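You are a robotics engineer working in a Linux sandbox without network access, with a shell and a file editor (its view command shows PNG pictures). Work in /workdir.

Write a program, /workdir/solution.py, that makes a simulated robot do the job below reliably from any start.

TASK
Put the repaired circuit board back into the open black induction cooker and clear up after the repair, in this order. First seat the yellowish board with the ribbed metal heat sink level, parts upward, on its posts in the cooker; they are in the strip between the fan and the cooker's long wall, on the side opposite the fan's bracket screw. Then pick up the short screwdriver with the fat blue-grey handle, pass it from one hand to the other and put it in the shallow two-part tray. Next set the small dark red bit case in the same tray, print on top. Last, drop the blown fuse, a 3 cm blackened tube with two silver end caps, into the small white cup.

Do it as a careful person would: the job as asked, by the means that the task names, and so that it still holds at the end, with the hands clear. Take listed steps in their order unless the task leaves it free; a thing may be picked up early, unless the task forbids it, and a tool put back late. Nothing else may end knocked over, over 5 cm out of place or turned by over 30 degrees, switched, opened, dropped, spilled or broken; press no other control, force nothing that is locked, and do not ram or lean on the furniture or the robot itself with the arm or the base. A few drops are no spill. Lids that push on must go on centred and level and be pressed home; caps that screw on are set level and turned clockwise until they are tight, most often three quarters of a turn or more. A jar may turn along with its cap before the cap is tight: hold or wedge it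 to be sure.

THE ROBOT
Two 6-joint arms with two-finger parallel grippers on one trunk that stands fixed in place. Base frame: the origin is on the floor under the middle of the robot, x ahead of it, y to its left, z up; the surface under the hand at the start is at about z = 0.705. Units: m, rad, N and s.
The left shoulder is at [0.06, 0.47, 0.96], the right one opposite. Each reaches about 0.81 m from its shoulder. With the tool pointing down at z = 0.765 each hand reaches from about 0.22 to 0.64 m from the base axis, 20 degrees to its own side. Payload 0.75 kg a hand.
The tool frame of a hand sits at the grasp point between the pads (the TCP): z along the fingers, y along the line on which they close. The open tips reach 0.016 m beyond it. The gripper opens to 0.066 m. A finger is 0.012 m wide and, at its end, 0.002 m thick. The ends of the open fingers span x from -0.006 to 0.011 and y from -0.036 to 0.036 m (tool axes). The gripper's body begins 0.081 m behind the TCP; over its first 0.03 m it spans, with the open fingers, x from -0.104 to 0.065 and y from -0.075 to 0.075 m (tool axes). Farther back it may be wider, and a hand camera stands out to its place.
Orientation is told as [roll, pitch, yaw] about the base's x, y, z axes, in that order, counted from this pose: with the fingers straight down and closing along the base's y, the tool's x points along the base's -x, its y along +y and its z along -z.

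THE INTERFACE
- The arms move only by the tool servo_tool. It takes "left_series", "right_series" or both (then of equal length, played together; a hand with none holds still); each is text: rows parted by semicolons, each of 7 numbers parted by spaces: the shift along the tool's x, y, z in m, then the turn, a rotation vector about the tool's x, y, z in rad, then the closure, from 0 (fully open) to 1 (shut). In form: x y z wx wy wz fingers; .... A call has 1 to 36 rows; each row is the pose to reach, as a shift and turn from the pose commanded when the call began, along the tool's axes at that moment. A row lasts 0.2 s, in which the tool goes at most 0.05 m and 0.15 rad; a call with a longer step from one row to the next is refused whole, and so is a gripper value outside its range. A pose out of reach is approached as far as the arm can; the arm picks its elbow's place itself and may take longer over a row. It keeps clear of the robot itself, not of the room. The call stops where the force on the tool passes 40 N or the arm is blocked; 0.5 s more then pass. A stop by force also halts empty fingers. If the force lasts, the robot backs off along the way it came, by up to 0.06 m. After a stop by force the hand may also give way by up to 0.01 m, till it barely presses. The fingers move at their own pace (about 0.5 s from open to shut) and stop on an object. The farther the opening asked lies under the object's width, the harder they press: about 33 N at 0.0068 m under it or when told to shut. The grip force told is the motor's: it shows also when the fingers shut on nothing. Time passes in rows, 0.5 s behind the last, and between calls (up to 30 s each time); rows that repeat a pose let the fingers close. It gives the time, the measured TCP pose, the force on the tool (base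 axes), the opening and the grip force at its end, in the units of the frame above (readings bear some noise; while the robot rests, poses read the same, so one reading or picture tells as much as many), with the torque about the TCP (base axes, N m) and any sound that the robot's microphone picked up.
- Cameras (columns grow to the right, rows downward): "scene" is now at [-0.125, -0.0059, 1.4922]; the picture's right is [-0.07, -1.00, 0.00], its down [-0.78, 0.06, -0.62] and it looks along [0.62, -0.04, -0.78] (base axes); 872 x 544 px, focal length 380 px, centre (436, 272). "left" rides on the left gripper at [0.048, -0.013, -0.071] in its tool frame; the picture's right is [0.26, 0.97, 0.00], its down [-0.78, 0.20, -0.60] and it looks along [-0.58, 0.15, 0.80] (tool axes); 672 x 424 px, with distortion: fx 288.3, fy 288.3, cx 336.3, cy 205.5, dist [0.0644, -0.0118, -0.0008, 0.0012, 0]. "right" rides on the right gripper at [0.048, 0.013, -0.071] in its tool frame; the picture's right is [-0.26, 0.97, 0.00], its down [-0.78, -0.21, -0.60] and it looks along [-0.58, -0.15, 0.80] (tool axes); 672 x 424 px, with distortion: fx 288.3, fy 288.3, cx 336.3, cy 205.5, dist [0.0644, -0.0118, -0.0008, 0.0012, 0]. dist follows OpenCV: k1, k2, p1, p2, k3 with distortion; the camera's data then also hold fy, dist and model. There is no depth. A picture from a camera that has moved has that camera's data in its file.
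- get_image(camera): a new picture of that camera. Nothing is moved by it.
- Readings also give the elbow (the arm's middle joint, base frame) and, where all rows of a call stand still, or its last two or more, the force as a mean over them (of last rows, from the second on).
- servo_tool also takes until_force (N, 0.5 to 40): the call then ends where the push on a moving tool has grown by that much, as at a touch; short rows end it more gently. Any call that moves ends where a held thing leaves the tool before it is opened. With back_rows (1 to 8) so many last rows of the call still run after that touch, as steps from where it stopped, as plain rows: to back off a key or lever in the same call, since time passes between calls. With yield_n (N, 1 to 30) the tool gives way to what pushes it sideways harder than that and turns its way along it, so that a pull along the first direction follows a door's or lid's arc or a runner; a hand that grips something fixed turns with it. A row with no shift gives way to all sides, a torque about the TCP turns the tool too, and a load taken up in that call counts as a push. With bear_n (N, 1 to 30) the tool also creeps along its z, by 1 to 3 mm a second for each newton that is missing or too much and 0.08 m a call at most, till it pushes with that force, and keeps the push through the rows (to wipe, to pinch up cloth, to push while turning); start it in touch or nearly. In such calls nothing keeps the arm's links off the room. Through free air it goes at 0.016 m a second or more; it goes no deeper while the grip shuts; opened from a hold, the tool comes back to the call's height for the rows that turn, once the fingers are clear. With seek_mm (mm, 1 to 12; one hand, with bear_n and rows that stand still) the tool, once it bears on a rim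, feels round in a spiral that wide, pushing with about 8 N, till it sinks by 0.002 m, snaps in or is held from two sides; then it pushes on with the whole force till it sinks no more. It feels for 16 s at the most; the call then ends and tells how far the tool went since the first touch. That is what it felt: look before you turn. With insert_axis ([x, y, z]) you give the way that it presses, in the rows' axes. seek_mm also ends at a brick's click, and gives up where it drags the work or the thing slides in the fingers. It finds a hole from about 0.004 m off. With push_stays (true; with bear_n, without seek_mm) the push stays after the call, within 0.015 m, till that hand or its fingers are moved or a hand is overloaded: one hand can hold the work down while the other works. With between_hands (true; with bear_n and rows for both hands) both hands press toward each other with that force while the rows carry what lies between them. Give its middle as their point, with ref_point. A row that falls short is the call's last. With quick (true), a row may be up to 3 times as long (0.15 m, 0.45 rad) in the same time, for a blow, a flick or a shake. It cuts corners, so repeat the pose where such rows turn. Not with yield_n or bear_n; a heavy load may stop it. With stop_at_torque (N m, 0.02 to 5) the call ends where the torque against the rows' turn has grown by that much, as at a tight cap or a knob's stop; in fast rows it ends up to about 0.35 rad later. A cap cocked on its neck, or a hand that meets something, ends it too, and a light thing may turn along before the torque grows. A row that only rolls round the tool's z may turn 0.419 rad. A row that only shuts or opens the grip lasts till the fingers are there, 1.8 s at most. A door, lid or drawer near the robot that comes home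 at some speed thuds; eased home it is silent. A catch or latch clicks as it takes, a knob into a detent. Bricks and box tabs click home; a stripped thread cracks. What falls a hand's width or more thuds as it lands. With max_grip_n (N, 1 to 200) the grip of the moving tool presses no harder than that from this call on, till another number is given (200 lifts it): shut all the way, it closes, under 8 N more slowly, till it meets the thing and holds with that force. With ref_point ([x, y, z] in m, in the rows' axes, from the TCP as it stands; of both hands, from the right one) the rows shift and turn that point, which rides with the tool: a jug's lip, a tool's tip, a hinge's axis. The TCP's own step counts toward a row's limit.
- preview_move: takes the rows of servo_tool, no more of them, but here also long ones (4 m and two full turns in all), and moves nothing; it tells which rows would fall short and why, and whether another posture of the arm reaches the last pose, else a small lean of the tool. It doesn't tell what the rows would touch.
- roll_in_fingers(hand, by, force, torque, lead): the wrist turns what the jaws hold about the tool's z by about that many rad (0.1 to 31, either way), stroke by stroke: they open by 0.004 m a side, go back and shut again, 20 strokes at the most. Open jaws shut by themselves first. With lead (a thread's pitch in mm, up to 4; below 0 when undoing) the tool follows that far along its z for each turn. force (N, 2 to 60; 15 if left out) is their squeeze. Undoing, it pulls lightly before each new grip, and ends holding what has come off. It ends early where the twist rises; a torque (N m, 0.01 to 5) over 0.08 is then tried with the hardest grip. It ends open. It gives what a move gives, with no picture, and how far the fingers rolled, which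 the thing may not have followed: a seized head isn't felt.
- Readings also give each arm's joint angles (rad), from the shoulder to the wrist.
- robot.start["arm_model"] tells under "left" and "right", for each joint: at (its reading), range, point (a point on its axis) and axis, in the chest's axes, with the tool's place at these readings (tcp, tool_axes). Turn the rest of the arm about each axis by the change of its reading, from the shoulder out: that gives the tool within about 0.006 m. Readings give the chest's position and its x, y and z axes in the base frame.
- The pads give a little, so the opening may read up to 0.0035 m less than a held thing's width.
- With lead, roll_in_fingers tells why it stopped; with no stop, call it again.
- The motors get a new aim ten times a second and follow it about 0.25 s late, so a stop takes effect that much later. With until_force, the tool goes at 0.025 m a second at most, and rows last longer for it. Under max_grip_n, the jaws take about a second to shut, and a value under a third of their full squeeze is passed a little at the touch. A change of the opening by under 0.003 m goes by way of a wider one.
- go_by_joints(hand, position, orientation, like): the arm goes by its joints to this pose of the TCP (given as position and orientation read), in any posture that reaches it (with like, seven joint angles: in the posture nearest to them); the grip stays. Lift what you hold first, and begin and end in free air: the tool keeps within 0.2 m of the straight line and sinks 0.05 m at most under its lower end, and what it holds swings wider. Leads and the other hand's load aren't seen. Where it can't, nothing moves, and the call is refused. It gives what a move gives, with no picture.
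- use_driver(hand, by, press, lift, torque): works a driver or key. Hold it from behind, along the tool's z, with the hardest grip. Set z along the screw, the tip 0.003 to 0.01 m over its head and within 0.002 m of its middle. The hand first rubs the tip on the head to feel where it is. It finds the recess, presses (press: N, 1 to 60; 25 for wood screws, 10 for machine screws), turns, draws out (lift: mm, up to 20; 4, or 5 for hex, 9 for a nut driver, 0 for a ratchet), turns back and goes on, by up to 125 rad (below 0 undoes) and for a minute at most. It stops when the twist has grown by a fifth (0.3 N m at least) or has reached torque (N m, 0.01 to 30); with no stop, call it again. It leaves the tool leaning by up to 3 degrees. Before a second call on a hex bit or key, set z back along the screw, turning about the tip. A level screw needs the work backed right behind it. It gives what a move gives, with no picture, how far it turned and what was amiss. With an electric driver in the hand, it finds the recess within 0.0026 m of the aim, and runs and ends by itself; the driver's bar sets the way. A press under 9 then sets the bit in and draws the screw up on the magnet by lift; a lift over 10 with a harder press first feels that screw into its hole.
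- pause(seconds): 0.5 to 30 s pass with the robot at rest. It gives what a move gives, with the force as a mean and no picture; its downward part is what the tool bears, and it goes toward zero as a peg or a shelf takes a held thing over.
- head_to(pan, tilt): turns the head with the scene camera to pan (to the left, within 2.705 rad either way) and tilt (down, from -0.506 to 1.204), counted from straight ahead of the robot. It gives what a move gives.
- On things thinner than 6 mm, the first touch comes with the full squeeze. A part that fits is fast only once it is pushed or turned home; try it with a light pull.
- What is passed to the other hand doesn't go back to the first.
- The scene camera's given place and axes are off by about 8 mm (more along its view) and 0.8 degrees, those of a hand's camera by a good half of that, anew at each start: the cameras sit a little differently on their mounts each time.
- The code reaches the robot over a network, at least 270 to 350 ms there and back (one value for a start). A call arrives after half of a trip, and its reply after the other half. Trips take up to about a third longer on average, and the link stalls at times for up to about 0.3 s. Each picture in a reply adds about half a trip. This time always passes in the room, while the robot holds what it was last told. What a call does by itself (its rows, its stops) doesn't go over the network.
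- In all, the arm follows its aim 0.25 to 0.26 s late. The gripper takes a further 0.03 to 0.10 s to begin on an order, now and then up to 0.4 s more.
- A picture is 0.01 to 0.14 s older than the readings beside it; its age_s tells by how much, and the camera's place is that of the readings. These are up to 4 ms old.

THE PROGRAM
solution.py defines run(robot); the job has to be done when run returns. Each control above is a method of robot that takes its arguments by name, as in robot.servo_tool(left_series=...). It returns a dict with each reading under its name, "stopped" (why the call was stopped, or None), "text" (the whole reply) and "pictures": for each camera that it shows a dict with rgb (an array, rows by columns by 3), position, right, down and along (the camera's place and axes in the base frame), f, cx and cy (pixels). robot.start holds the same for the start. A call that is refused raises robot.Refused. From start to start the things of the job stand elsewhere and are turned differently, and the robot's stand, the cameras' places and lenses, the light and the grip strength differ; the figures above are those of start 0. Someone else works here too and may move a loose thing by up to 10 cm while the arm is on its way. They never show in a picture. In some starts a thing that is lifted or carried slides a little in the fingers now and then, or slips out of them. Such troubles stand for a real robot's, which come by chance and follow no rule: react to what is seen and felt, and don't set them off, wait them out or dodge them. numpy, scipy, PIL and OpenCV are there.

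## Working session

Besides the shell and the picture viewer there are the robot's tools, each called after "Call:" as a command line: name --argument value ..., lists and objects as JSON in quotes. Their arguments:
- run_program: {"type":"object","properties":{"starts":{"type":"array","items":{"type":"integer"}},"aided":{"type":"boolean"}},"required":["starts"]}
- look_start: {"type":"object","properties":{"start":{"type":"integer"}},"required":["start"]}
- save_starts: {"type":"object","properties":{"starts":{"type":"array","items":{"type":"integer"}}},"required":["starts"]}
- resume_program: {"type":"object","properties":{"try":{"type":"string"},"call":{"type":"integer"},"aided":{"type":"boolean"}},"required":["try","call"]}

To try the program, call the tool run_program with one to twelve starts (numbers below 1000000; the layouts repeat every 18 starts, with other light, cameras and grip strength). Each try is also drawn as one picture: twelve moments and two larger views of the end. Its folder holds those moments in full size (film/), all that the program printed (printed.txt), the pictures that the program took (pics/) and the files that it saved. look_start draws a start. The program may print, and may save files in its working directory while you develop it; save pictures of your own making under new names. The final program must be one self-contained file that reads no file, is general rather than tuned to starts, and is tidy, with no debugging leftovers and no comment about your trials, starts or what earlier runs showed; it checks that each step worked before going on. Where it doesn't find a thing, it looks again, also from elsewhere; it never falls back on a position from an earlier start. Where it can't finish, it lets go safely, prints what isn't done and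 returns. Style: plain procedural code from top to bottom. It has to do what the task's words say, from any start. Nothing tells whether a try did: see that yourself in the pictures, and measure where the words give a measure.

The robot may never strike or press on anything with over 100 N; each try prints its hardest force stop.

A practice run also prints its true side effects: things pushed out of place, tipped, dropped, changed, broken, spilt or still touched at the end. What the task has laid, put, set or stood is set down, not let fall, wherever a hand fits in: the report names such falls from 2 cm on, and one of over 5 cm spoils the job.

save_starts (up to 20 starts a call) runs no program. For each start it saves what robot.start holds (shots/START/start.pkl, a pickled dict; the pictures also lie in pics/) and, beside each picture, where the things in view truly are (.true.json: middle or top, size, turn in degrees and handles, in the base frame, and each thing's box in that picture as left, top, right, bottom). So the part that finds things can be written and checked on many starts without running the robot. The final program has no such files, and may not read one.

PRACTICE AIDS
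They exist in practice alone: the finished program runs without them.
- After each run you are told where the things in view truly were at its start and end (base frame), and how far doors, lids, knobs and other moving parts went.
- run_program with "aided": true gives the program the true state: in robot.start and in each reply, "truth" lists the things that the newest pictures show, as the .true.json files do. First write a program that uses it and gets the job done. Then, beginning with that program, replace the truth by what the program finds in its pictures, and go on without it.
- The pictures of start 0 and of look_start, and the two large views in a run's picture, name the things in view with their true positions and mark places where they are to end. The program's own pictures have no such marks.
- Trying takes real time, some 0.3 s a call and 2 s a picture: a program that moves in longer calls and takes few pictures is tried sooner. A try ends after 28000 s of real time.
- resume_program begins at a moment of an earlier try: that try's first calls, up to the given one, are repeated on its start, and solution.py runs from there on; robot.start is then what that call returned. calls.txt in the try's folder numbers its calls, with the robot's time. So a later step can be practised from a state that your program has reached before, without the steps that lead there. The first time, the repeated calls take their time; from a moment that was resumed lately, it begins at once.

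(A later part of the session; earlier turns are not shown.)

Call:
run_program --starts '[200,202,204,206,208,210,212,216]' --aided true

```text
start 200: the program ran to its end; ended at 545 s after 187 calls; force stops 0; side effects: none; picture: runs/018_start200/film.png
truly, at the start (base frame, m): cooker circuit board middle [0.496, -0.029, 0.756], turned -116.0 degrees; stubby screwdriver middle [0.422, 0.218, 0.717], turned -90.0 degrees; sorting tray middle [0.519, -0.234, 0.716], turned 1.0 degrees; dark red bit case middle [0.329, -0.165, 0.713], turned 8.0 degrees; blackened fuse middle [0.43, 0.139, 0.716], turned -90.0 degrees; parts washing cup middle [0.64, 0.19, 0.73], turned -90.0 degrees; red-tipped tester probe middle [0.388, -0.123, 0.716], turned 3.0 degrees; black-tipped tester probe middle [0.386, -0.11, 0.716], turned 3.0 degrees; flat steel bar middle [0.362, -0.122, 0.708], turned -178.0 degrees; fan bracket screw middle [0.367, 0.023, 0.729], turned -88.0 degrees; lamp shade middle [0.655, -0.242, 1.047], turned to -0.0 degrees (shut -25.0, open 25.0); fan motor middle [0.339, -0.32, 0.726], turned -70.0 degrees; cooker fan rotor middle [0.431, 0.016, 0.718], turned to -0.0 degrees (shut 0.0, open 360.0); red tester lead middle [0.477, -0.311, 0.733]; black tester lead middle [0.461, -0.323, 0.731]; induction cooker base middle [0.448, 0.084, 0.725], turned -88.0 degrees
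truly, at the end (base frame, m): cooker circuit board middle [0.543, 0.016, 0.728], turned -88.0 degrees; cooker's board posts top [0.541, 0.015, 0.715], turned -88.0 degrees; stubby screwdriver middle [0.561, -0.232, 0.717], turned 72.0 degrees; sorting tray middle [0.519, -0.234, 0.716], turned 1.0 degrees; dark red bit case middle [0.485, -0.227, 0.716], turned 1.0 degrees; blackened fuse middle [0.636, 0.195, 0.712], turned -46.0 degrees; parts washing cup middle [0.636, 0.189, 0.73], turned -92.0 degrees; cooker mains cord middle [0.342, 0.37, 0.752]; stiff wire offcut middle [0.366, 0.375, 0.755], turned -5.0 degrees; stiff wire offcut middle [0.357, 0.398, 0.753], turned -9.0 degrees; stiff wire offcut middle [0.379, 0.379, 0.757], turned 53.0 degrees; stiff wire offcut middle [0.361, 0.393, 0.747], turned 128.0 degrees; bridge rectifier middle [0.331, 0.389, 0.734], turned -119.0 degrees; relay middle [0.362, 0.365, 0.74], turned -103.0 degrees; turntable motor middle [0.376, 0.415, 0.757], turned -81.0 degrees; fan motor middle [0.339, -0.32, 0.726], turned -70.0 degrees
truly, parts that move: lamp shade turns from -25 (shut) to 25 (open) degrees: -0 at the start, -0 to -0 on the way, -0 at the end; cooker fan rotor turns from 0 (shut) to 360 (open) degrees: -0 at the start, -0 to -0 on the way, 0 at the end; digital multimeter dial turns from 0 (shut) to 135 (open) degrees: -0 at the start, -0 to -0 on the way, -0 at the end; torch switch slides from 0 (shut) to 5 (open) mm: 0 at the start, 0 to 0 on the way, 0 at the end; lamp switch slides from 0 (shut) to 8 (open) mm: 8 at the start, 8 to 8 on the way, 8 at the end; small fan rotor turns from 0 (shut) to 360 (open) degrees: 0 at the start, 0 to 0 on the way, 0 at the end; needle multimeter dial turns from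 0 (shut) to 80 (open) degrees: 0 at the start, 0 to 0 on the way, 0 at the end

start 202: the program ran to its end; ended at 569 s after 204 calls; force stops 0; side effects: none; picture: runs/018_start202/film.png
truly, at the start (base frame, m): cooker circuit board middle [0.496, -0.029, 0.756], turned -116.0 degrees; cooker's board posts top [0.541, 0.015, 0.715], turned -88.0 degrees; stubby screwdriver middle [0.422, 0.218, 0.717], turned -90.0 degrees; sorting tray middle [0.606, -0.195, 0.716], turned -3.0 degrees; dark red bit case middle [0.452, -0.253, 0.713], turned 25.0 degrees; blackened fuse middle [0.43, 0.139, 0.716], turned -90.0 degrees; parts washing cup middle [0.64, 0.19, 0.73], turned -90.0 degrees; fan bracket screw middle [0.367, 0.023, 0.729], turned -88.0 degrees; induction cooker base middle [0.448, 0.084, 0.725], turned -88.0 degrees; cooker fan rotor middle [0.431, 0.016, 0.718], turned to -0.0 degrees (shut 0.0, open 360.0); red-tipped tester probe middle [0.388, -0.123, 0.716], turned 3.0 degrees; black-tipped tester probe middle [0.386, -0.11, 0.716], turned 3.0 degrees; flat steel bar middle [0.362, -0.122, 0.708], turned -178.0 degrees; fan motor middle [0.339, -0.32, 0.726], turned -70.0 degrees; lamp shade middle [0.655, -0.242, 1.047], turned to -0.0 degrees (shut -25.0, open 25.0); red meter probe middle [0.369, 0.305, 0.71], turned 176.0 degrees
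truly, at the end (base frame, m): cooker circuit board middle [0.542, 0.016, 0.728], turned -88.0 degrees; cooker's board posts top [0.541, 0.015, 0.715], turned -88.0 degrees; stubby screwdriver middle [0.655, -0.199, 0.717], turned -73.0 degrees; sorting tray middle [0.605, -0.196, 0.716], turned -2.0 degrees; dark red bit case middle [0.569, -0.189, 0.716], turned -62.0 degrees; blackened fuse middle [0.643, 0.199, 0.712], turned -18.0 degrees; parts washing cup middle [0.64, 0.19, 0.73], turned -90.0 degrees; cooker mains cord middle [0.342, 0.37, 0.752]; stiff wire offcut middle [0.366, 0.375, 0.755], turned -5.0 degrees; stiff wire offcut middle [0.357, 0.398, 0.753], turned -9.0 degrees; bridge rectifier middle [0.331, 0.389, 0.734], turned -119.0 degrees; stiff wire offcut middle [0.361, 0.393, 0.747], turned 128.0 degrees; stiff wire offcut middle [0.379, 0.379, 0.757], turned 53.0 degrees; relay middle [0.362, 0.365, 0.74], turned -103.0 degrees; turntable motor middle [0.376, 0.415, 0.757], turned -81.0 degrees; fan motor middle [0.339, -0.32, 0.726], turned -70.0 degrees
truly, parts that move: cooker fan rotor turns from 0 (shut) to 360 (open) degrees: -0 at the start, -0 to -0 on the way, 0 at the end; lamp shade turns from -25 (shut) to 25 (open) degrees: -0 at the start, -0 to -0 on the way, -0 at the end; digital multimeter dial turns from 0 (shut) to 135 (open) degrees: -0 at the start, -0 to -0 on the way, -0 at the end; torch switch slides from 0 (shut) to 5 (open) mm: 0 at the start, 0 to 0 on the way, 0 at the end; lamp switch slides from 0 (shut) to 8 (open) mm: 8 at the start, 8 to 8 on the way, 8 at the end; small fan rotor turns from 0 (shut) to 360 (open) degrees: 0 at the start, 0 to 0 on the way, 0 at the end

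start 204: the program ran to its end; ended at 544 s after 188 calls; force stops 0; side effects: none; picture: runs/018_start204/film.png
truly, at the start (base frame, m): cooker circuit board middle [0.546, -0.079, 0.756], turned -116.0 degrees; cooker's board posts top [0.591, -0.035, 0.715], turned -88.0 degrees; stubby screwdriver middle [0.471, 0.168, 0.717], turned -90.0 degrees; sorting tray middle [0.55, -0.28, 0.716], turned -90.0 degrees; dark red bit case middle [0.432, -0.235, 0.713], turned 64.0 degrees; blackened fuse middle [0.48, 0.089, 0.716], turned -90.0 degrees; parts washing cup middle [0.69, 0.14, 0.73], turned -90.0 degrees; fan bracket screw middle [0.417, -0.027, 0.729], turned -88.0 degrees; induction cooker base middle [0.498, 0.034, 0.725], turned -88.0 degrees; cooker fan rotor middle [0.481, -0.034, 0.718], turned to -0.0 degrees (shut 0.0, open 360.0); red meter probe middle [0.419, 0.255, 0.71], turned 176.0 degrees; black meter probe middle [0.424, 0.264, 0.71], turned 174.0 degrees; cooker mains cord middle [0.392, 0.32, 0.752]; stiff wire offcut middle [0.416, 0.325, 0.755], turned -5.0 degrees; relay middle [0.412, 0.315, 0.74], turned -103.0 degrees; digital multimeter dial middle [0.553, 0.267, 0.743], turned to -0.0 degrees (shut 0.0, open 135.0)
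truly, at the end (base frame, m): cooker circuit board middle [0.592, -0.034, 0.728], turned -88.0 degrees; cooker's board posts top [0.591, -0.035, 0.715], turned -88.0 degrees; stubby screwdriver middle [0.554, -0.312, 0.717], turned 179.0 degrees; sorting tray middle [0.551, -0.28, 0.716], turned -90.0 degrees; dark red bit case middle [0.544, -0.243, 0.716], turned 141.0 degrees; blackened fuse middle [0.69, 0.138, 0.712], turned -132.0 degrees; parts washing cup middle [0.687, 0.14, 0.73], turned -89.0 degrees; cooker mains cord middle [0.392, 0.32, 0.752]; bridge rectifier middle [0.38, 0.339, 0.734], turned -119.0 degrees; stiff wire offcut middle [0.407, 0.349, 0.753], turned -9.0 degrees; stiff wire offcut middle [0.416, 0.325, 0.755], turned -5.0 degrees; stiff wire offcut middle [0.411, 0.343, 0.747], turned 128.0 degrees; turntable motor middle [0.426, 0.365, 0.757], turned -81.0 degrees; ceramic terminal middle [0.4, 0.373, 0.737], turned 143.0 degrees; stiff wire offcut middle [0.429, 0.329, 0.757], turned 53.0 degrees; fan motor middle [0.389, -0.369, 0.726], turned -70.0 degrees
truly, parts that move: cooker fan rotor turns from 0 (shut) to 360 (open) degrees: -0 at the start, -0 to -0 on the way, -0 at the end; digital multimeter dial turns from 0 (shut) to 135 (open) degrees: -0 at the start, -0 to -0 on the way, -0 at the end; torch switch slides from 0 (shut) to 5 (open) mm: 0 at the start, 0 to 0 on the way, 0 at the end; lamp shade turns from -25 (shut) to 25 (open) degrees: -0 at the start, -0 to -0 on the way, -0 at the end; lamp switch slides from 0 (shut) to 8 (open) mm: 8 at the start, 8 to 8 on the way, 8 at the end; needle multimeter dial turns from 0 (shut) to 80 (open) degrees: 0 at the start, 0 to 0 on the way, 0 at the end; small fan rotor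 turns from 0 (shut) to 360 (open) degrees: 0 at the start, 0 to 0 on the way, 0 at the end

start 206: the program ran to its end; ended at 549 s after 194 calls; force stops 0; side effects: none; picture: runs/018_start206/film.png
truly, at the start (base frame, m): cooker circuit board middle [0.546, 0.021, 0.756], turned -116.0 degrees; stubby screwdriver middle [0.472, 0.268, 0.717], turned -90.0 degrees; sorting tray middle [0.573, -0.144, 0.716], turned 88.0 degrees; dark red bit case middle [0.428, -0.133, 0.713], turned 18.0 degrees; blackened fuse middle [0.48, 0.189, 0.716], turned -90.0 degrees; parts washing cup middle [0.69, 0.24, 0.73], turned -90.0 degrees; red-tipped tester probe middle [0.438, -0.073, 0.716], turned 3.0 degrees; fan motor middle [0.389, -0.27, 0.726], turned -70.0 degrees; black-tipped tester probe middle [0.436, -0.06, 0.716], turned 3.0 degrees; flat steel bar middle [0.412, -0.072, 0.708], turned -178.0 degrees; black tester lead middle [0.511, -0.273, 0.731]; red tester lead middle [0.527, -0.262, 0.729]; fan bracket screw middle [0.417, 0.073, 0.729], turned -88.0 degrees; round steel tube middle [0.543, -0.294, 0.716], turned -2.0 degrees; lamp shade middle [0.705, -0.192, 1.047], turned to -0.0 degrees (shut -25.0, open 25.0); cooker fan rotor middle [0.481, 0.066, 0.718], turned to -0.0 degrees (shut 0.0, open 360.0)
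truly, at the end (base frame, m): cooker circuit board middle [0.592, 0.063, 0.728], turned -88.0 degrees; cooker's board posts top [0.592, 0.065, 0.715], turned -88.0 degrees; stubby screwdriver middle [0.577, -0.101, 0.717], turned 31.0 degrees; sorting tray middle [0.573, -0.144, 0.716], turned 88.0 degrees; dark red bit case middle [0.566, -0.182, 0.716], turned 8.0 degrees; blackened fuse middle [0.686, 0.242, 0.712], turned -49.0 degrees; parts washing cup middle [0.689, 0.24, 0.73], turned -92.0 degrees; cooker mains cord middle [0.392, 0.42, 0.752]; stiff wire offcut middle [0.416, 0.425, 0.755], turned -5.0 degrees; stiff wire offcut middle [0.407, 0.448, 0.753], turned -9.0 degrees; relay middle [0.412, 0.415, 0.74], turned -103.0 degrees; stiff wire offcut middle [0.411, 0.443, 0.747], turned 128.0 degrees; fan motor middle [0.389, -0.27, 0.726], turned -70.0 degrees; stiff wire offcut middle [0.429, 0.429, 0.757], turned 53.0 degrees; turntable motor middle [0.426, 0.465, 0.757], turned -81.0 degrees; red biscuit tin middle [0.413, 0.443, 0.737], turned -90.0 degrees
truly, parts that move: lamp shade turns from -25 (shut) to 25 (open) degrees: -0 at the start, -0 to -0 on the way, -0 at the end; cooker fan rotor turns from 0 (shut) to 360 (open) degrees: -0 at the start, -0 to -0 on the way, -0 at the end; torch switch slides from 0 (shut) to 5 (open) mm: 0 at the start, 0 to 0 on the way, 0 at the end; digital multimeter dial turns from 0 (shut) to 135 (open) degrees: -0 at the start, -0 to -0 on the way, -0 at the end; clamp meter jaw lever turns from 0 (shut) to 24 (open) degrees: -0 at the start, -0 to -0 on the way, -0 at the end; lamp switch slides from 0 (shut) to 8 (open) mm: 8 at the start, 8 to 8 on the way, 8 at the end; small fan rotor turns from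 0 (shut) to 360 (open) degrees: 0 at the start, 0 to 0 on the way, 0 at the end

start 208: the program ran to its end; ended at 574 s after 199 calls; force stops 0; side effects: none; picture: runs/018_start208/film.png
truly, at the start (base frame, m): cooker circuit board middle [0.446, 0.021, 0.756], turned -116.0 degrees; cooker's board posts top [0.491, 0.065, 0.715], turned -88.0 degrees; stubby screwdriver middle [0.372, 0.268, 0.717], turned -90.0 degrees; sorting tray middle [0.45, -0.18, 0.716], turned -90.0 degrees; dark red bit case middle [0.356, -0.167, 0.713], turned 86.0 degrees; blackened fuse middle [0.38, 0.189, 0.716], turned -90.0 degrees; parts washing cup middle [0.59, 0.24, 0.73], turned -90.0 degrees; induction cooker base middle [0.398, 0.134, 0.725], turned -88.0 degrees; cooker fan rotor middle [0.381, 0.066, 0.718], turned to -0.0 degrees (shut 0.0, open 360.0); lamp shade middle [0.605, -0.192, 1.047], turned to -0.0 degrees (shut -25.0, open 25.0); digital multimeter dial middle [0.453, 0.367, 0.743], turned to -0.0 degrees (shut 0.0, open 135.0); red-tipped tester probe middle [0.338, -0.073, 0.716], turned 3.0 degrees; black-tipped tester probe middle [0.336, -0.06, 0.716], turned 3.0 degrees; red meter probe middle [0.319, 0.355, 0.71], turned 176.0 degrees; flat steel bar middle [0.312, -0.072, 0.708], turned -178.0 degrees; digital multimeter middle [0.469, 0.383, 0.743], turned 6.0 degrees
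truly, at the end (base frame, m): cooker circuit board middle [0.492, 0.065, 0.728], turned -88.0 degrees; cooker's board posts top [0.492, 0.065, 0.715], turned -88.0 degrees; stubby screwdriver middle [0.451, -0.197, 0.717], turned 170.0 degrees; sorting tray middle [0.449, -0.181, 0.716], turned -90.0 degrees; dark red bit case middle [0.45, -0.144, 0.716], turned 140.0 degrees; blackened fuse middle [0.592, 0.249, 0.712], turned -21.0 degrees; parts washing cup middle [0.59, 0.24, 0.73], turned -90.0 degrees; cooker mains cord middle [0.292, 0.42, 0.752]; stiff wire offcut middle [0.316, 0.425, 0.755], turned -5.0 degrees; stiff wire offcut middle [0.329, 0.429, 0.757], turned 53.0 degrees; relay middle [0.312, 0.415, 0.74], turned -103.0 degrees; stiff wire offcut middle [0.307, 0.448, 0.753], turned -9.0 degrees; stiff wire offcut middle [0.311, 0.443, 0.747], turned 128.0 degrees; fan motor middle [0.289, -0.27, 0.726], turned -70.0 degrees; bridge rectifier middle [0.281, 0.439, 0.734], turned -119.0 degrees; turntable motor middle [0.326, 0.465, 0.757], turned -81.0 degrees
truly, parts that move: cooker fan rotor turns from 0 (shut) to 360 (open) degrees: -0 at the start, -0 to -0 on the way, 0 at the end; lamp shade turns from -25 (shut) to 25 (open) degrees: -0 at the start, -0 to -0 on the way, -0 at the end; digital multimeter dial turns from 0 (shut) to 135 (open) degrees: -0 at the start, -0 to -0 on the way, -0 at the end; torch switch slides from 0 (shut) to 5 (open) mm: 0 at the start, 0 to 0 on the way, 0 at the end; clamp meter jaw lever turns from 0 (shut) to 24 (open) degrees: -0 at the start, -0 to -0 on the way, -0 at the end; small fan rotor turns from 0 (shut) to 360 (open) degrees: 0 at the start, 0 to 0 on the way, 0 at the end

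start 210: the program ran to its end; ended at 540 s after 187 calls; force stops 0; side effects: none; picture: runs/018_start210/film.png
truly, at the start (base frame, m): cooker circuit board middle [0.496, -0.029, 0.756], turned -116.0 degrees; stubby screwdriver middle [0.422, 0.218, 0.717], turned -90.0 degrees; sorting tray middle [0.551, -0.209, 0.716], turned -2.0 degrees; dark red bit case middle [0.394, -0.218, 0.713], turned -138.0 degrees; blackened fuse middle [0.43, 0.139, 0.716], turned -90.0 degrees; parts washing cup middle [0.64, 0.19, 0.73], turned -90.0 degrees; lamp shade middle [0.655, -0.242, 1.047], turned to -0.0 degrees (shut -25.0, open 25.0); red-tipped tester probe middle [0.388, -0.123, 0.716], turned 3.0 degrees; black-tipped tester probe middle [0.386, -0.11, 0.716], turned 3.0 degrees; flat steel bar middle [0.362, -0.122, 0.708], turned -178.0 degrees; fan bracket screw middle [0.367, 0.023, 0.729], turned -88.0 degrees; fan motor middle [0.339, -0.32, 0.726], turned -70.0 degrees; black tester lead middle [0.461, -0.323, 0.731]; cooker fan rotor middle [0.431, 0.016, 0.718], turned to -0.0 degrees (shut 0.0, open 360.0); induction cooker base middle [0.448, 0.084, 0.725], turned -88.0 degrees; red tester lead middle [0.476, -0.312, 0.729]
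truly, at the end (base frame, m): cooker circuit board middle [0.542, 0.016, 0.728], turned -88.0 degrees; cooker's board posts top [0.541, 0.015, 0.715], turned -88.0 degrees; stubby screwdriver middle [0.587, -0.214, 0.717], turned -118.0 degrees; sorting tray middle [0.548, -0.21, 0.716], turned -1.0 degrees; dark red bit case middle [0.514, -0.205, 0.716], turned 178.0 degrees; blackened fuse middle [0.643, 0.186, 0.712], turned 79.0 degrees; parts washing cup middle [0.64, 0.19, 0.73], turned -90.0 degrees; cooker mains cord middle [0.342, 0.37, 0.752]; stiff wire offcut middle [0.366, 0.375, 0.755], turned -5.0 degrees; stiff wire offcut middle [0.357, 0.398, 0.753], turned -9.0 degrees; stiff wire offcut middle [0.379, 0.379, 0.757], turned 53.0 degrees; bridge rectifier middle [0.331, 0.389, 0.734], turned -119.0 degrees; stiff wire offcut middle [0.361, 0.393, 0.747], turned 128.0 degrees; relay middle [0.362, 0.365, 0.74], turned -103.0 degrees; turntable motor middle [0.376, 0.415, 0.757], turned -81.0 degrees; fan motor middle [0.339, -0.32, 0.726], turned -70.0 degrees
truly, parts that move: lamp shade turns from -25 (shut) to 25 (open) degrees: -0 at the start, -0 to -0 on the way, -0 at the end; cooker fan rotor turns from 0 (shut) to 360 (open) degrees: -0 at the start, -0 to -0 on the way, -0 at the end; digital multimeter dial turns from 0 (shut) to 135 (open) degrees: -0 at the start, -0 to -0 on the way, -0 at the end; torch switch slides from 0 (shut) to 5 (open) mm: 0 at the start, 0 to 0 on the way, 0 at the end; lamp switch slides from 0 (shut) to 8 (open) mm: 8 at the start, 8 to 8 on the way, 8 at the end; small fan rotor turns from 0 (shut) to 360 (open) degrees: 0 at the start, 0 to 0 on the way, 0 at the end

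start 212: the program ran to its end; ended at 554 s after 200 calls; force stops 0; side effects: none; picture: runs/018_start212/film.png
truly, at the start (base frame, m): cooker circuit board middle [0.446, -0.029, 0.756], turned -116.0 degrees; cooker's board posts top [0.491, 0.015, 0.715], turned -88.0 degrees; stubby screwdriver middle [0.372, 0.218, 0.717], turned -90.0 degrees; sorting tray middle [0.48, -0.205, 0.716], turned 87.0 degrees; dark red bit case middle [0.318, -0.2, 0.713], turned -21.0 degrees; blackened fuse middle [0.38, 0.139, 0.716], turned -90.0 degrees; parts washing cup middle [0.591, 0.16, 0.73], turned 85.0 degrees; lamp shade middle [0.605, -0.242, 1.047], turned to -0.0 degrees (shut -25.0, open 25.0); red-tipped tester probe middle [0.338, -0.123, 0.716], turned 3.0 degrees; black-tipped tester probe middle [0.336, -0.11, 0.716], turned 3.0 degrees; flat steel bar middle [0.312, -0.122, 0.708], turned -178.0 degrees; red tester lead middle [0.426, -0.312, 0.734]; cooker fan rotor middle [0.381, 0.016, 0.718], turned to -0.0 degrees (shut 0.0, open 360.0); fan bracket screw middle [0.317, 0.023, 0.729], turned -88.0 degrees; black tester lead middle [0.411, -0.323, 0.731]; induction cooker base middle [0.398, 0.084, 0.725], turned -88.0 degrees
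truly, at the end (base frame, m): cooker circuit board middle [0.493, 0.016, 0.728], turned -88.0 degrees; cooker's board posts top [0.491, 0.015, 0.715], turned -88.0 degrees; stubby screwdriver middle [0.486, -0.164, 0.717], turned 27.0 degrees; sorting tray middle [0.479, -0.202, 0.716], turned 87.0 degrees; dark red bit case middle [0.472, -0.238, 0.716], turned -4.0 degrees; blackened fuse middle [0.595, 0.157, 0.712], turned 22.0 degrees; parts washing cup middle [0.591, 0.16, 0.73], turned 85.0 degrees; cooker mains cord middle [0.292, 0.37, 0.752]; stiff wire offcut middle [0.316, 0.375, 0.755], turned -5.0 degrees; stiff wire offcut middle [0.329, 0.379, 0.757], turned 53.0 degrees; stiff wire offcut middle [0.307, 0.398, 0.753], turned -9.0 degrees; stiff wire offcut middle [0.311, 0.393, 0.747], turned 128.0 degrees; turntable motor middle [0.326, 0.415, 0.757], turned -81.0 degrees; relay middle [0.312, 0.365, 0.74], turned -103.0 degrees; bridge rectifier middle [0.281, 0.389, 0.734], turned -119.0 degrees; ceramic terminal middle [0.3, 0.423, 0.737], turned 143.0 degrees
truly, parts that move: lamp shade turns from -25 (shut) to 25 (open) degrees: -0 at the start, -0 to -0 on the way, -0 at the end; cooker fan rotor turns from 0 (shut) to 360 (open) degrees: -0 at the start, -0 to -0 on the way, 0 at the end; digital multimeter dial turns from 0 (shut) to 135 (open) degrees: -0 at the start, -0 to -0 on the way, -0 at the end; torch switch slides from 0 (shut) to 5 (open) mm: 0 at the start, 0 to 0 on the way, 0 at the end; clamp meter jaw lever turns from 0 (shut) to 24 (open) degrees: -0 at the start, -0 to -0 on the way, -0 at the end; small fan rotor turns from 0 (shut) to 360 (open) degrees: 0 at the start, 0 to 0 on the way, 0 at the end; clamp meter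 dial turns from 0 (shut) to 120 (open) degrees: 0 at the start, 0 to 0 on the way, 0 at the end

start 216: the program ran to its end; ended at 555 s after 198 calls; force stops 0; side effects: none; picture: runs/018_start216/film.png
truly, at the start (base frame, m): cooker circuit board middle [0.446, -0.029, 0.756], turned -116.0 degrees; cooker's board posts top [0.491, 0.015, 0.715], turned -88.0 degrees; stubby screwdriver middle [0.372, 0.218, 0.717], turned -90.0 degrees; sorting tray middle [0.45, -0.23, 0.716], turned -90.0 degrees; dark red bit case middle [0.349, -0.221, 0.713], turned -18.0 degrees; blackened fuse middle [0.38, 0.139, 0.716], turned -90.0 degrees; parts washing cup middle [0.59, 0.19, 0.73], turned -90.0 degrees; lamp shade middle [0.605, -0.242, 1.047], turned to -0.0 degrees (shut -25.0, open 25.0); induction cooker base middle [0.398, 0.084, 0.725], turned -88.0 degrees; digital multimeter dial middle [0.453, 0.317, 0.743], turned to -0.0 degrees (shut 0.0, open 135.0); cooker fan rotor middle [0.381, 0.016, 0.718], turned to -0.0 degrees (shut 0.0, open 360.0); red tester lead middle [0.426, -0.312, 0.732]; black tester lead middle [0.411, -0.323, 0.732]; red-tipped tester probe middle [0.338, -0.123, 0.716], turned 3.0 degrees; digital multimeter middle [0.469, 0.333, 0.743], turned 6.0 degrees; black-tipped tester probe middle [0.336, -0.11, 0.716], turned 3.0 degrees
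truly, at the end (base frame, m): cooker circuit board middle [0.491, 0.016, 0.728], turned -88.0 degrees; cooker's board posts top [0.492, 0.014, 0.715], turned -88.0 degrees; stubby screwdriver middle [0.453, -0.264, 0.717], turned 170.0 degrees; sorting tray middle [0.453, -0.227, 0.716], turned -90.0 degrees; dark red bit case middle [0.445, -0.186, 0.716], turned -40.0 degrees; blackened fuse middle [0.594, 0.191, 0.712], turned -17.0 degrees; parts washing cup middle [0.59, 0.19, 0.73], turned -90.0 degrees; cooker mains cord middle [0.292, 0.37, 0.752]; stiff wire offcut middle [0.316, 0.375, 0.755], turned -5.0 degrees; stiff wire offcut middle [0.329, 0.379, 0.757], turned 53.0 degrees; stiff wire offcut middle [0.307, 0.398, 0.753], turned -9.0 degrees; stiff wire offcut middle [0.311, 0.393, 0.747], turned 128.0 degrees; turntable motor middle [0.326, 0.415, 0.757], turned -81.0 degrees; relay middle [0.312, 0.365, 0.74], turned -103.0 degrees; bridge rectifier middle [0.281, 0.389, 0.734], turned -119.0 degrees; fan motor middle [0.289, -0.32, 0.726], turned -70.0 degrees
truly, parts that move: lamp shade turns from -25 (shut) to 25 (open) degrees: -0 at the start, -0 to -0 on the way, -0 at the end; digital multimeter dial turns from 0 (shut) to 135 (open) degrees: -0 at the start, -0 to -0 on the way, -0 at the end; cooker fan rotor turns from 0 (shut) to 360 (open) degrees: -0 at the start, -0 to -0 on the way, 0 at the end; torch switch slides from 0 (shut) to 5 (open) mm: 0 at the start, 0 to 0 on the way, 0 at the end; small fan rotor turns from 0 (shut) to 360 (open) degrees: 0 at the start, 0 to 0 on the way, 0 at the end
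```

```bash
cd /workdir; python dev/rep.py 018 | grep -v '^ *$' | grep -v 'film capacitor'
```

```text
### 200 L2 
   | | bo:75 c62 Hr26.4 (feel@19 0.55: -0.1 0.9 2.8|5.4) (held@20 1.2 1.0 4.2) (feel@21 0.63: -0.2 -1.3 -2.8|-6.9) bo:70 | tr:75 sc:51 c51 Hl17.2 Hr19.3 c43 sc:74 | bi:73 tr:69 c69 Hr29.1 c49 bi:47 | cu:61 fu:66 c58 Hl5.1 c53 
   !MOVED parts washing cup v45-46 [-0.004 -0.001  0.   ] yaw -2 tilt 0
   cu:60 in |  t545
### 202 L4 
   | | bo:75 c65 Hr26.4 bo:78 | tr:76 sc:54 c53 Hl17.3 Hr19.2 (held@29 2.6 1.7 4.2) c57 sc:73 | bi:75 tr:66 c70 Hr28.9 c42 bi:76 | cu:63 fu:65 c66 Hl5.1 c60 cu:66 in |  t568
### 204 L6 
   | | bo:76 c59 Hr26.8 (feel@19 0.60: 0.3 0.0 2.0|3.7) (feel@21 0.63: -0.2 -1.2 -2.2|-4.4) bo:78 | tr:75 sc:52 c49 Hl16.9 Hr19.5 (held@29 4.6 -0.0 2.1) c37 sc:65 | bi:77 tr:69 c68 Hr29.1 c59 bi:67 | cu:58 fu:59 c61 Hl5.0 c45 cu:61 in |  t544
### 206 L8 
   | | bo:75 c60 Hl26.5 bo:79 | tr:77 sc:49 c49 Hl17.2 Hr19.2 c69 sc:71 | bi:83 tr:71 c74 Hr29.0 c38 bi:75 | cu:49 fu:71 c65 Hl4.9 c47 cu:50 in |  t548
### 208 L10 
   | | bo:72 c59 Hl26.8 bo:77 | tr:71 sc:53 c48 Hl16.8 Hr19.4 c59 sc:47 | bi:76 tr:65 c68 Hr29.4 c56 bi:69 | cu:54 fu:54 c56 Hl5.0 c53 cu:55 in |  t573
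### 210 L12 
   | | bo:74 c60 Hr26.6 bo:75 | tr:83 sc:51 c51 Hl17.2 Hr18.9 (held@29 2.4 2.6 4.5) c46 sc:47 | bi:80 tr:73 c69 Hr29.1 c59 bi:68 | cu:54 fu:60 c53 Hl5.1 c51 cu:54 in |  t539
### 212 L14 
   | | bo:69 c60 Hr26.4 bo:72 | tr:76 sc:54 c49 Hl16.8 Hr19.3 c61 sc:72 | bi:68 tr:73 c75 Hr29.0 c42 bi:73 | cu:65 fu:66 c63 Hl5.1 c63 cu:59 in |  t554
### 216 L0 
   | | bo:75 c63 Hr26.7 bo:78 | tr:75 sc:51 c53 Hl17.1 Hr19.3 (held@29 4.5 1.1 -2.2) c36 
   !MOVED sorting tray v29-30 [0.002 0.003 0.   ] yaw 0 tilt 0
   sc:56 | bi:72 tr:69 c67 Hr28.9 c56 bi:74 | cu:58 fu:50 c57 Hl5.1 c57 cu:59 in |  t554
```

View /workdir/runs/018_start204/film.png

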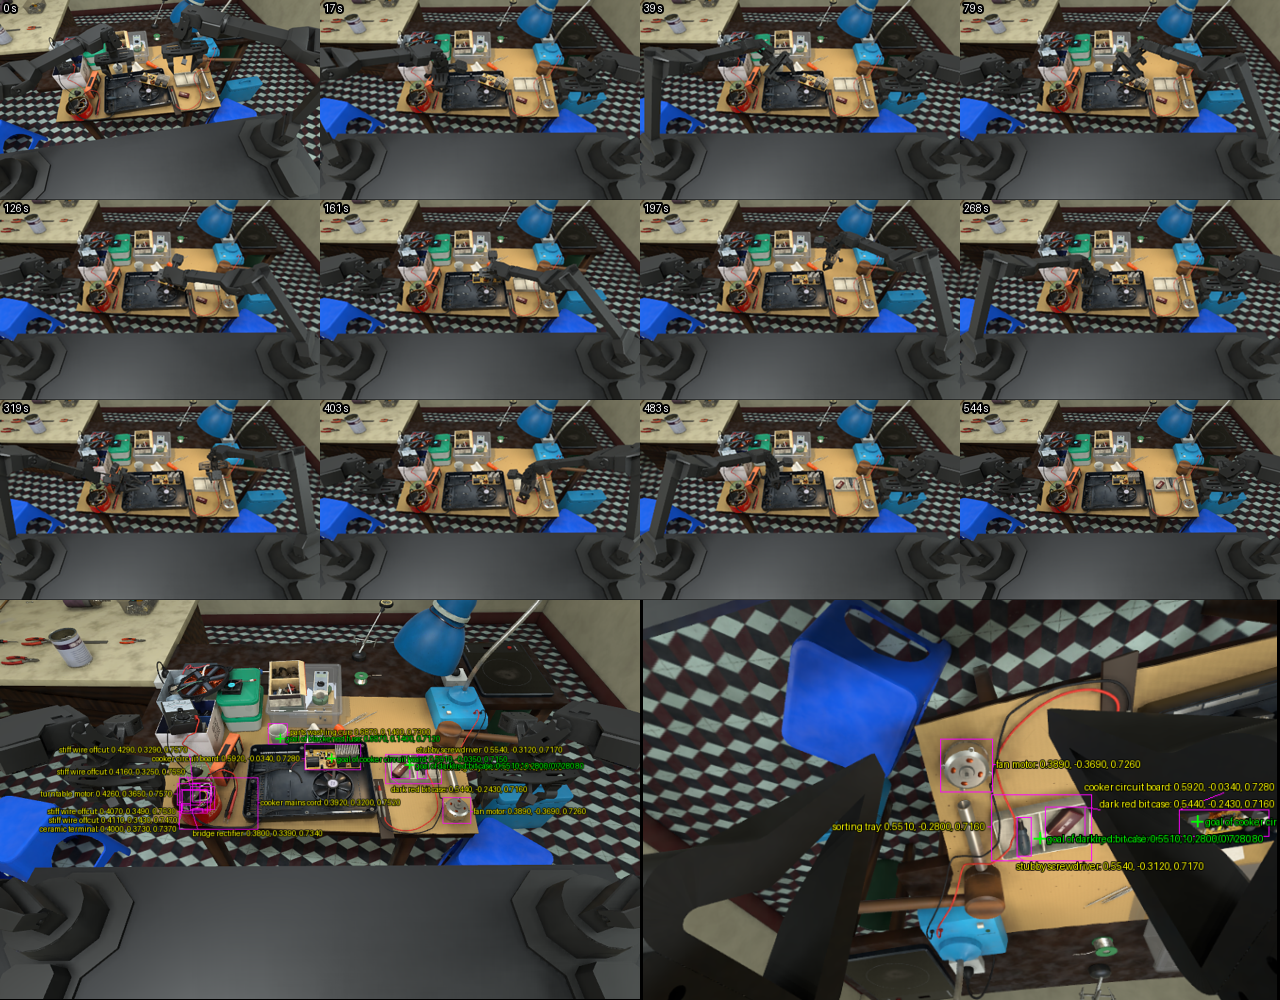

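```bash
cd /workdir; cp -r src dev/src_018; cat src/[a-y]_*.py > solution.py; python dev/names.py solution.py; python -m pyflakes solution.py 2>&1 | head; grep -n "truth\|DEV\|open(" solution.py; wc solution.py
```

```text
unused: ['_']
long lines: []
python3.13: No module named pyflakes
 1507  8993 69781 solution.py
```

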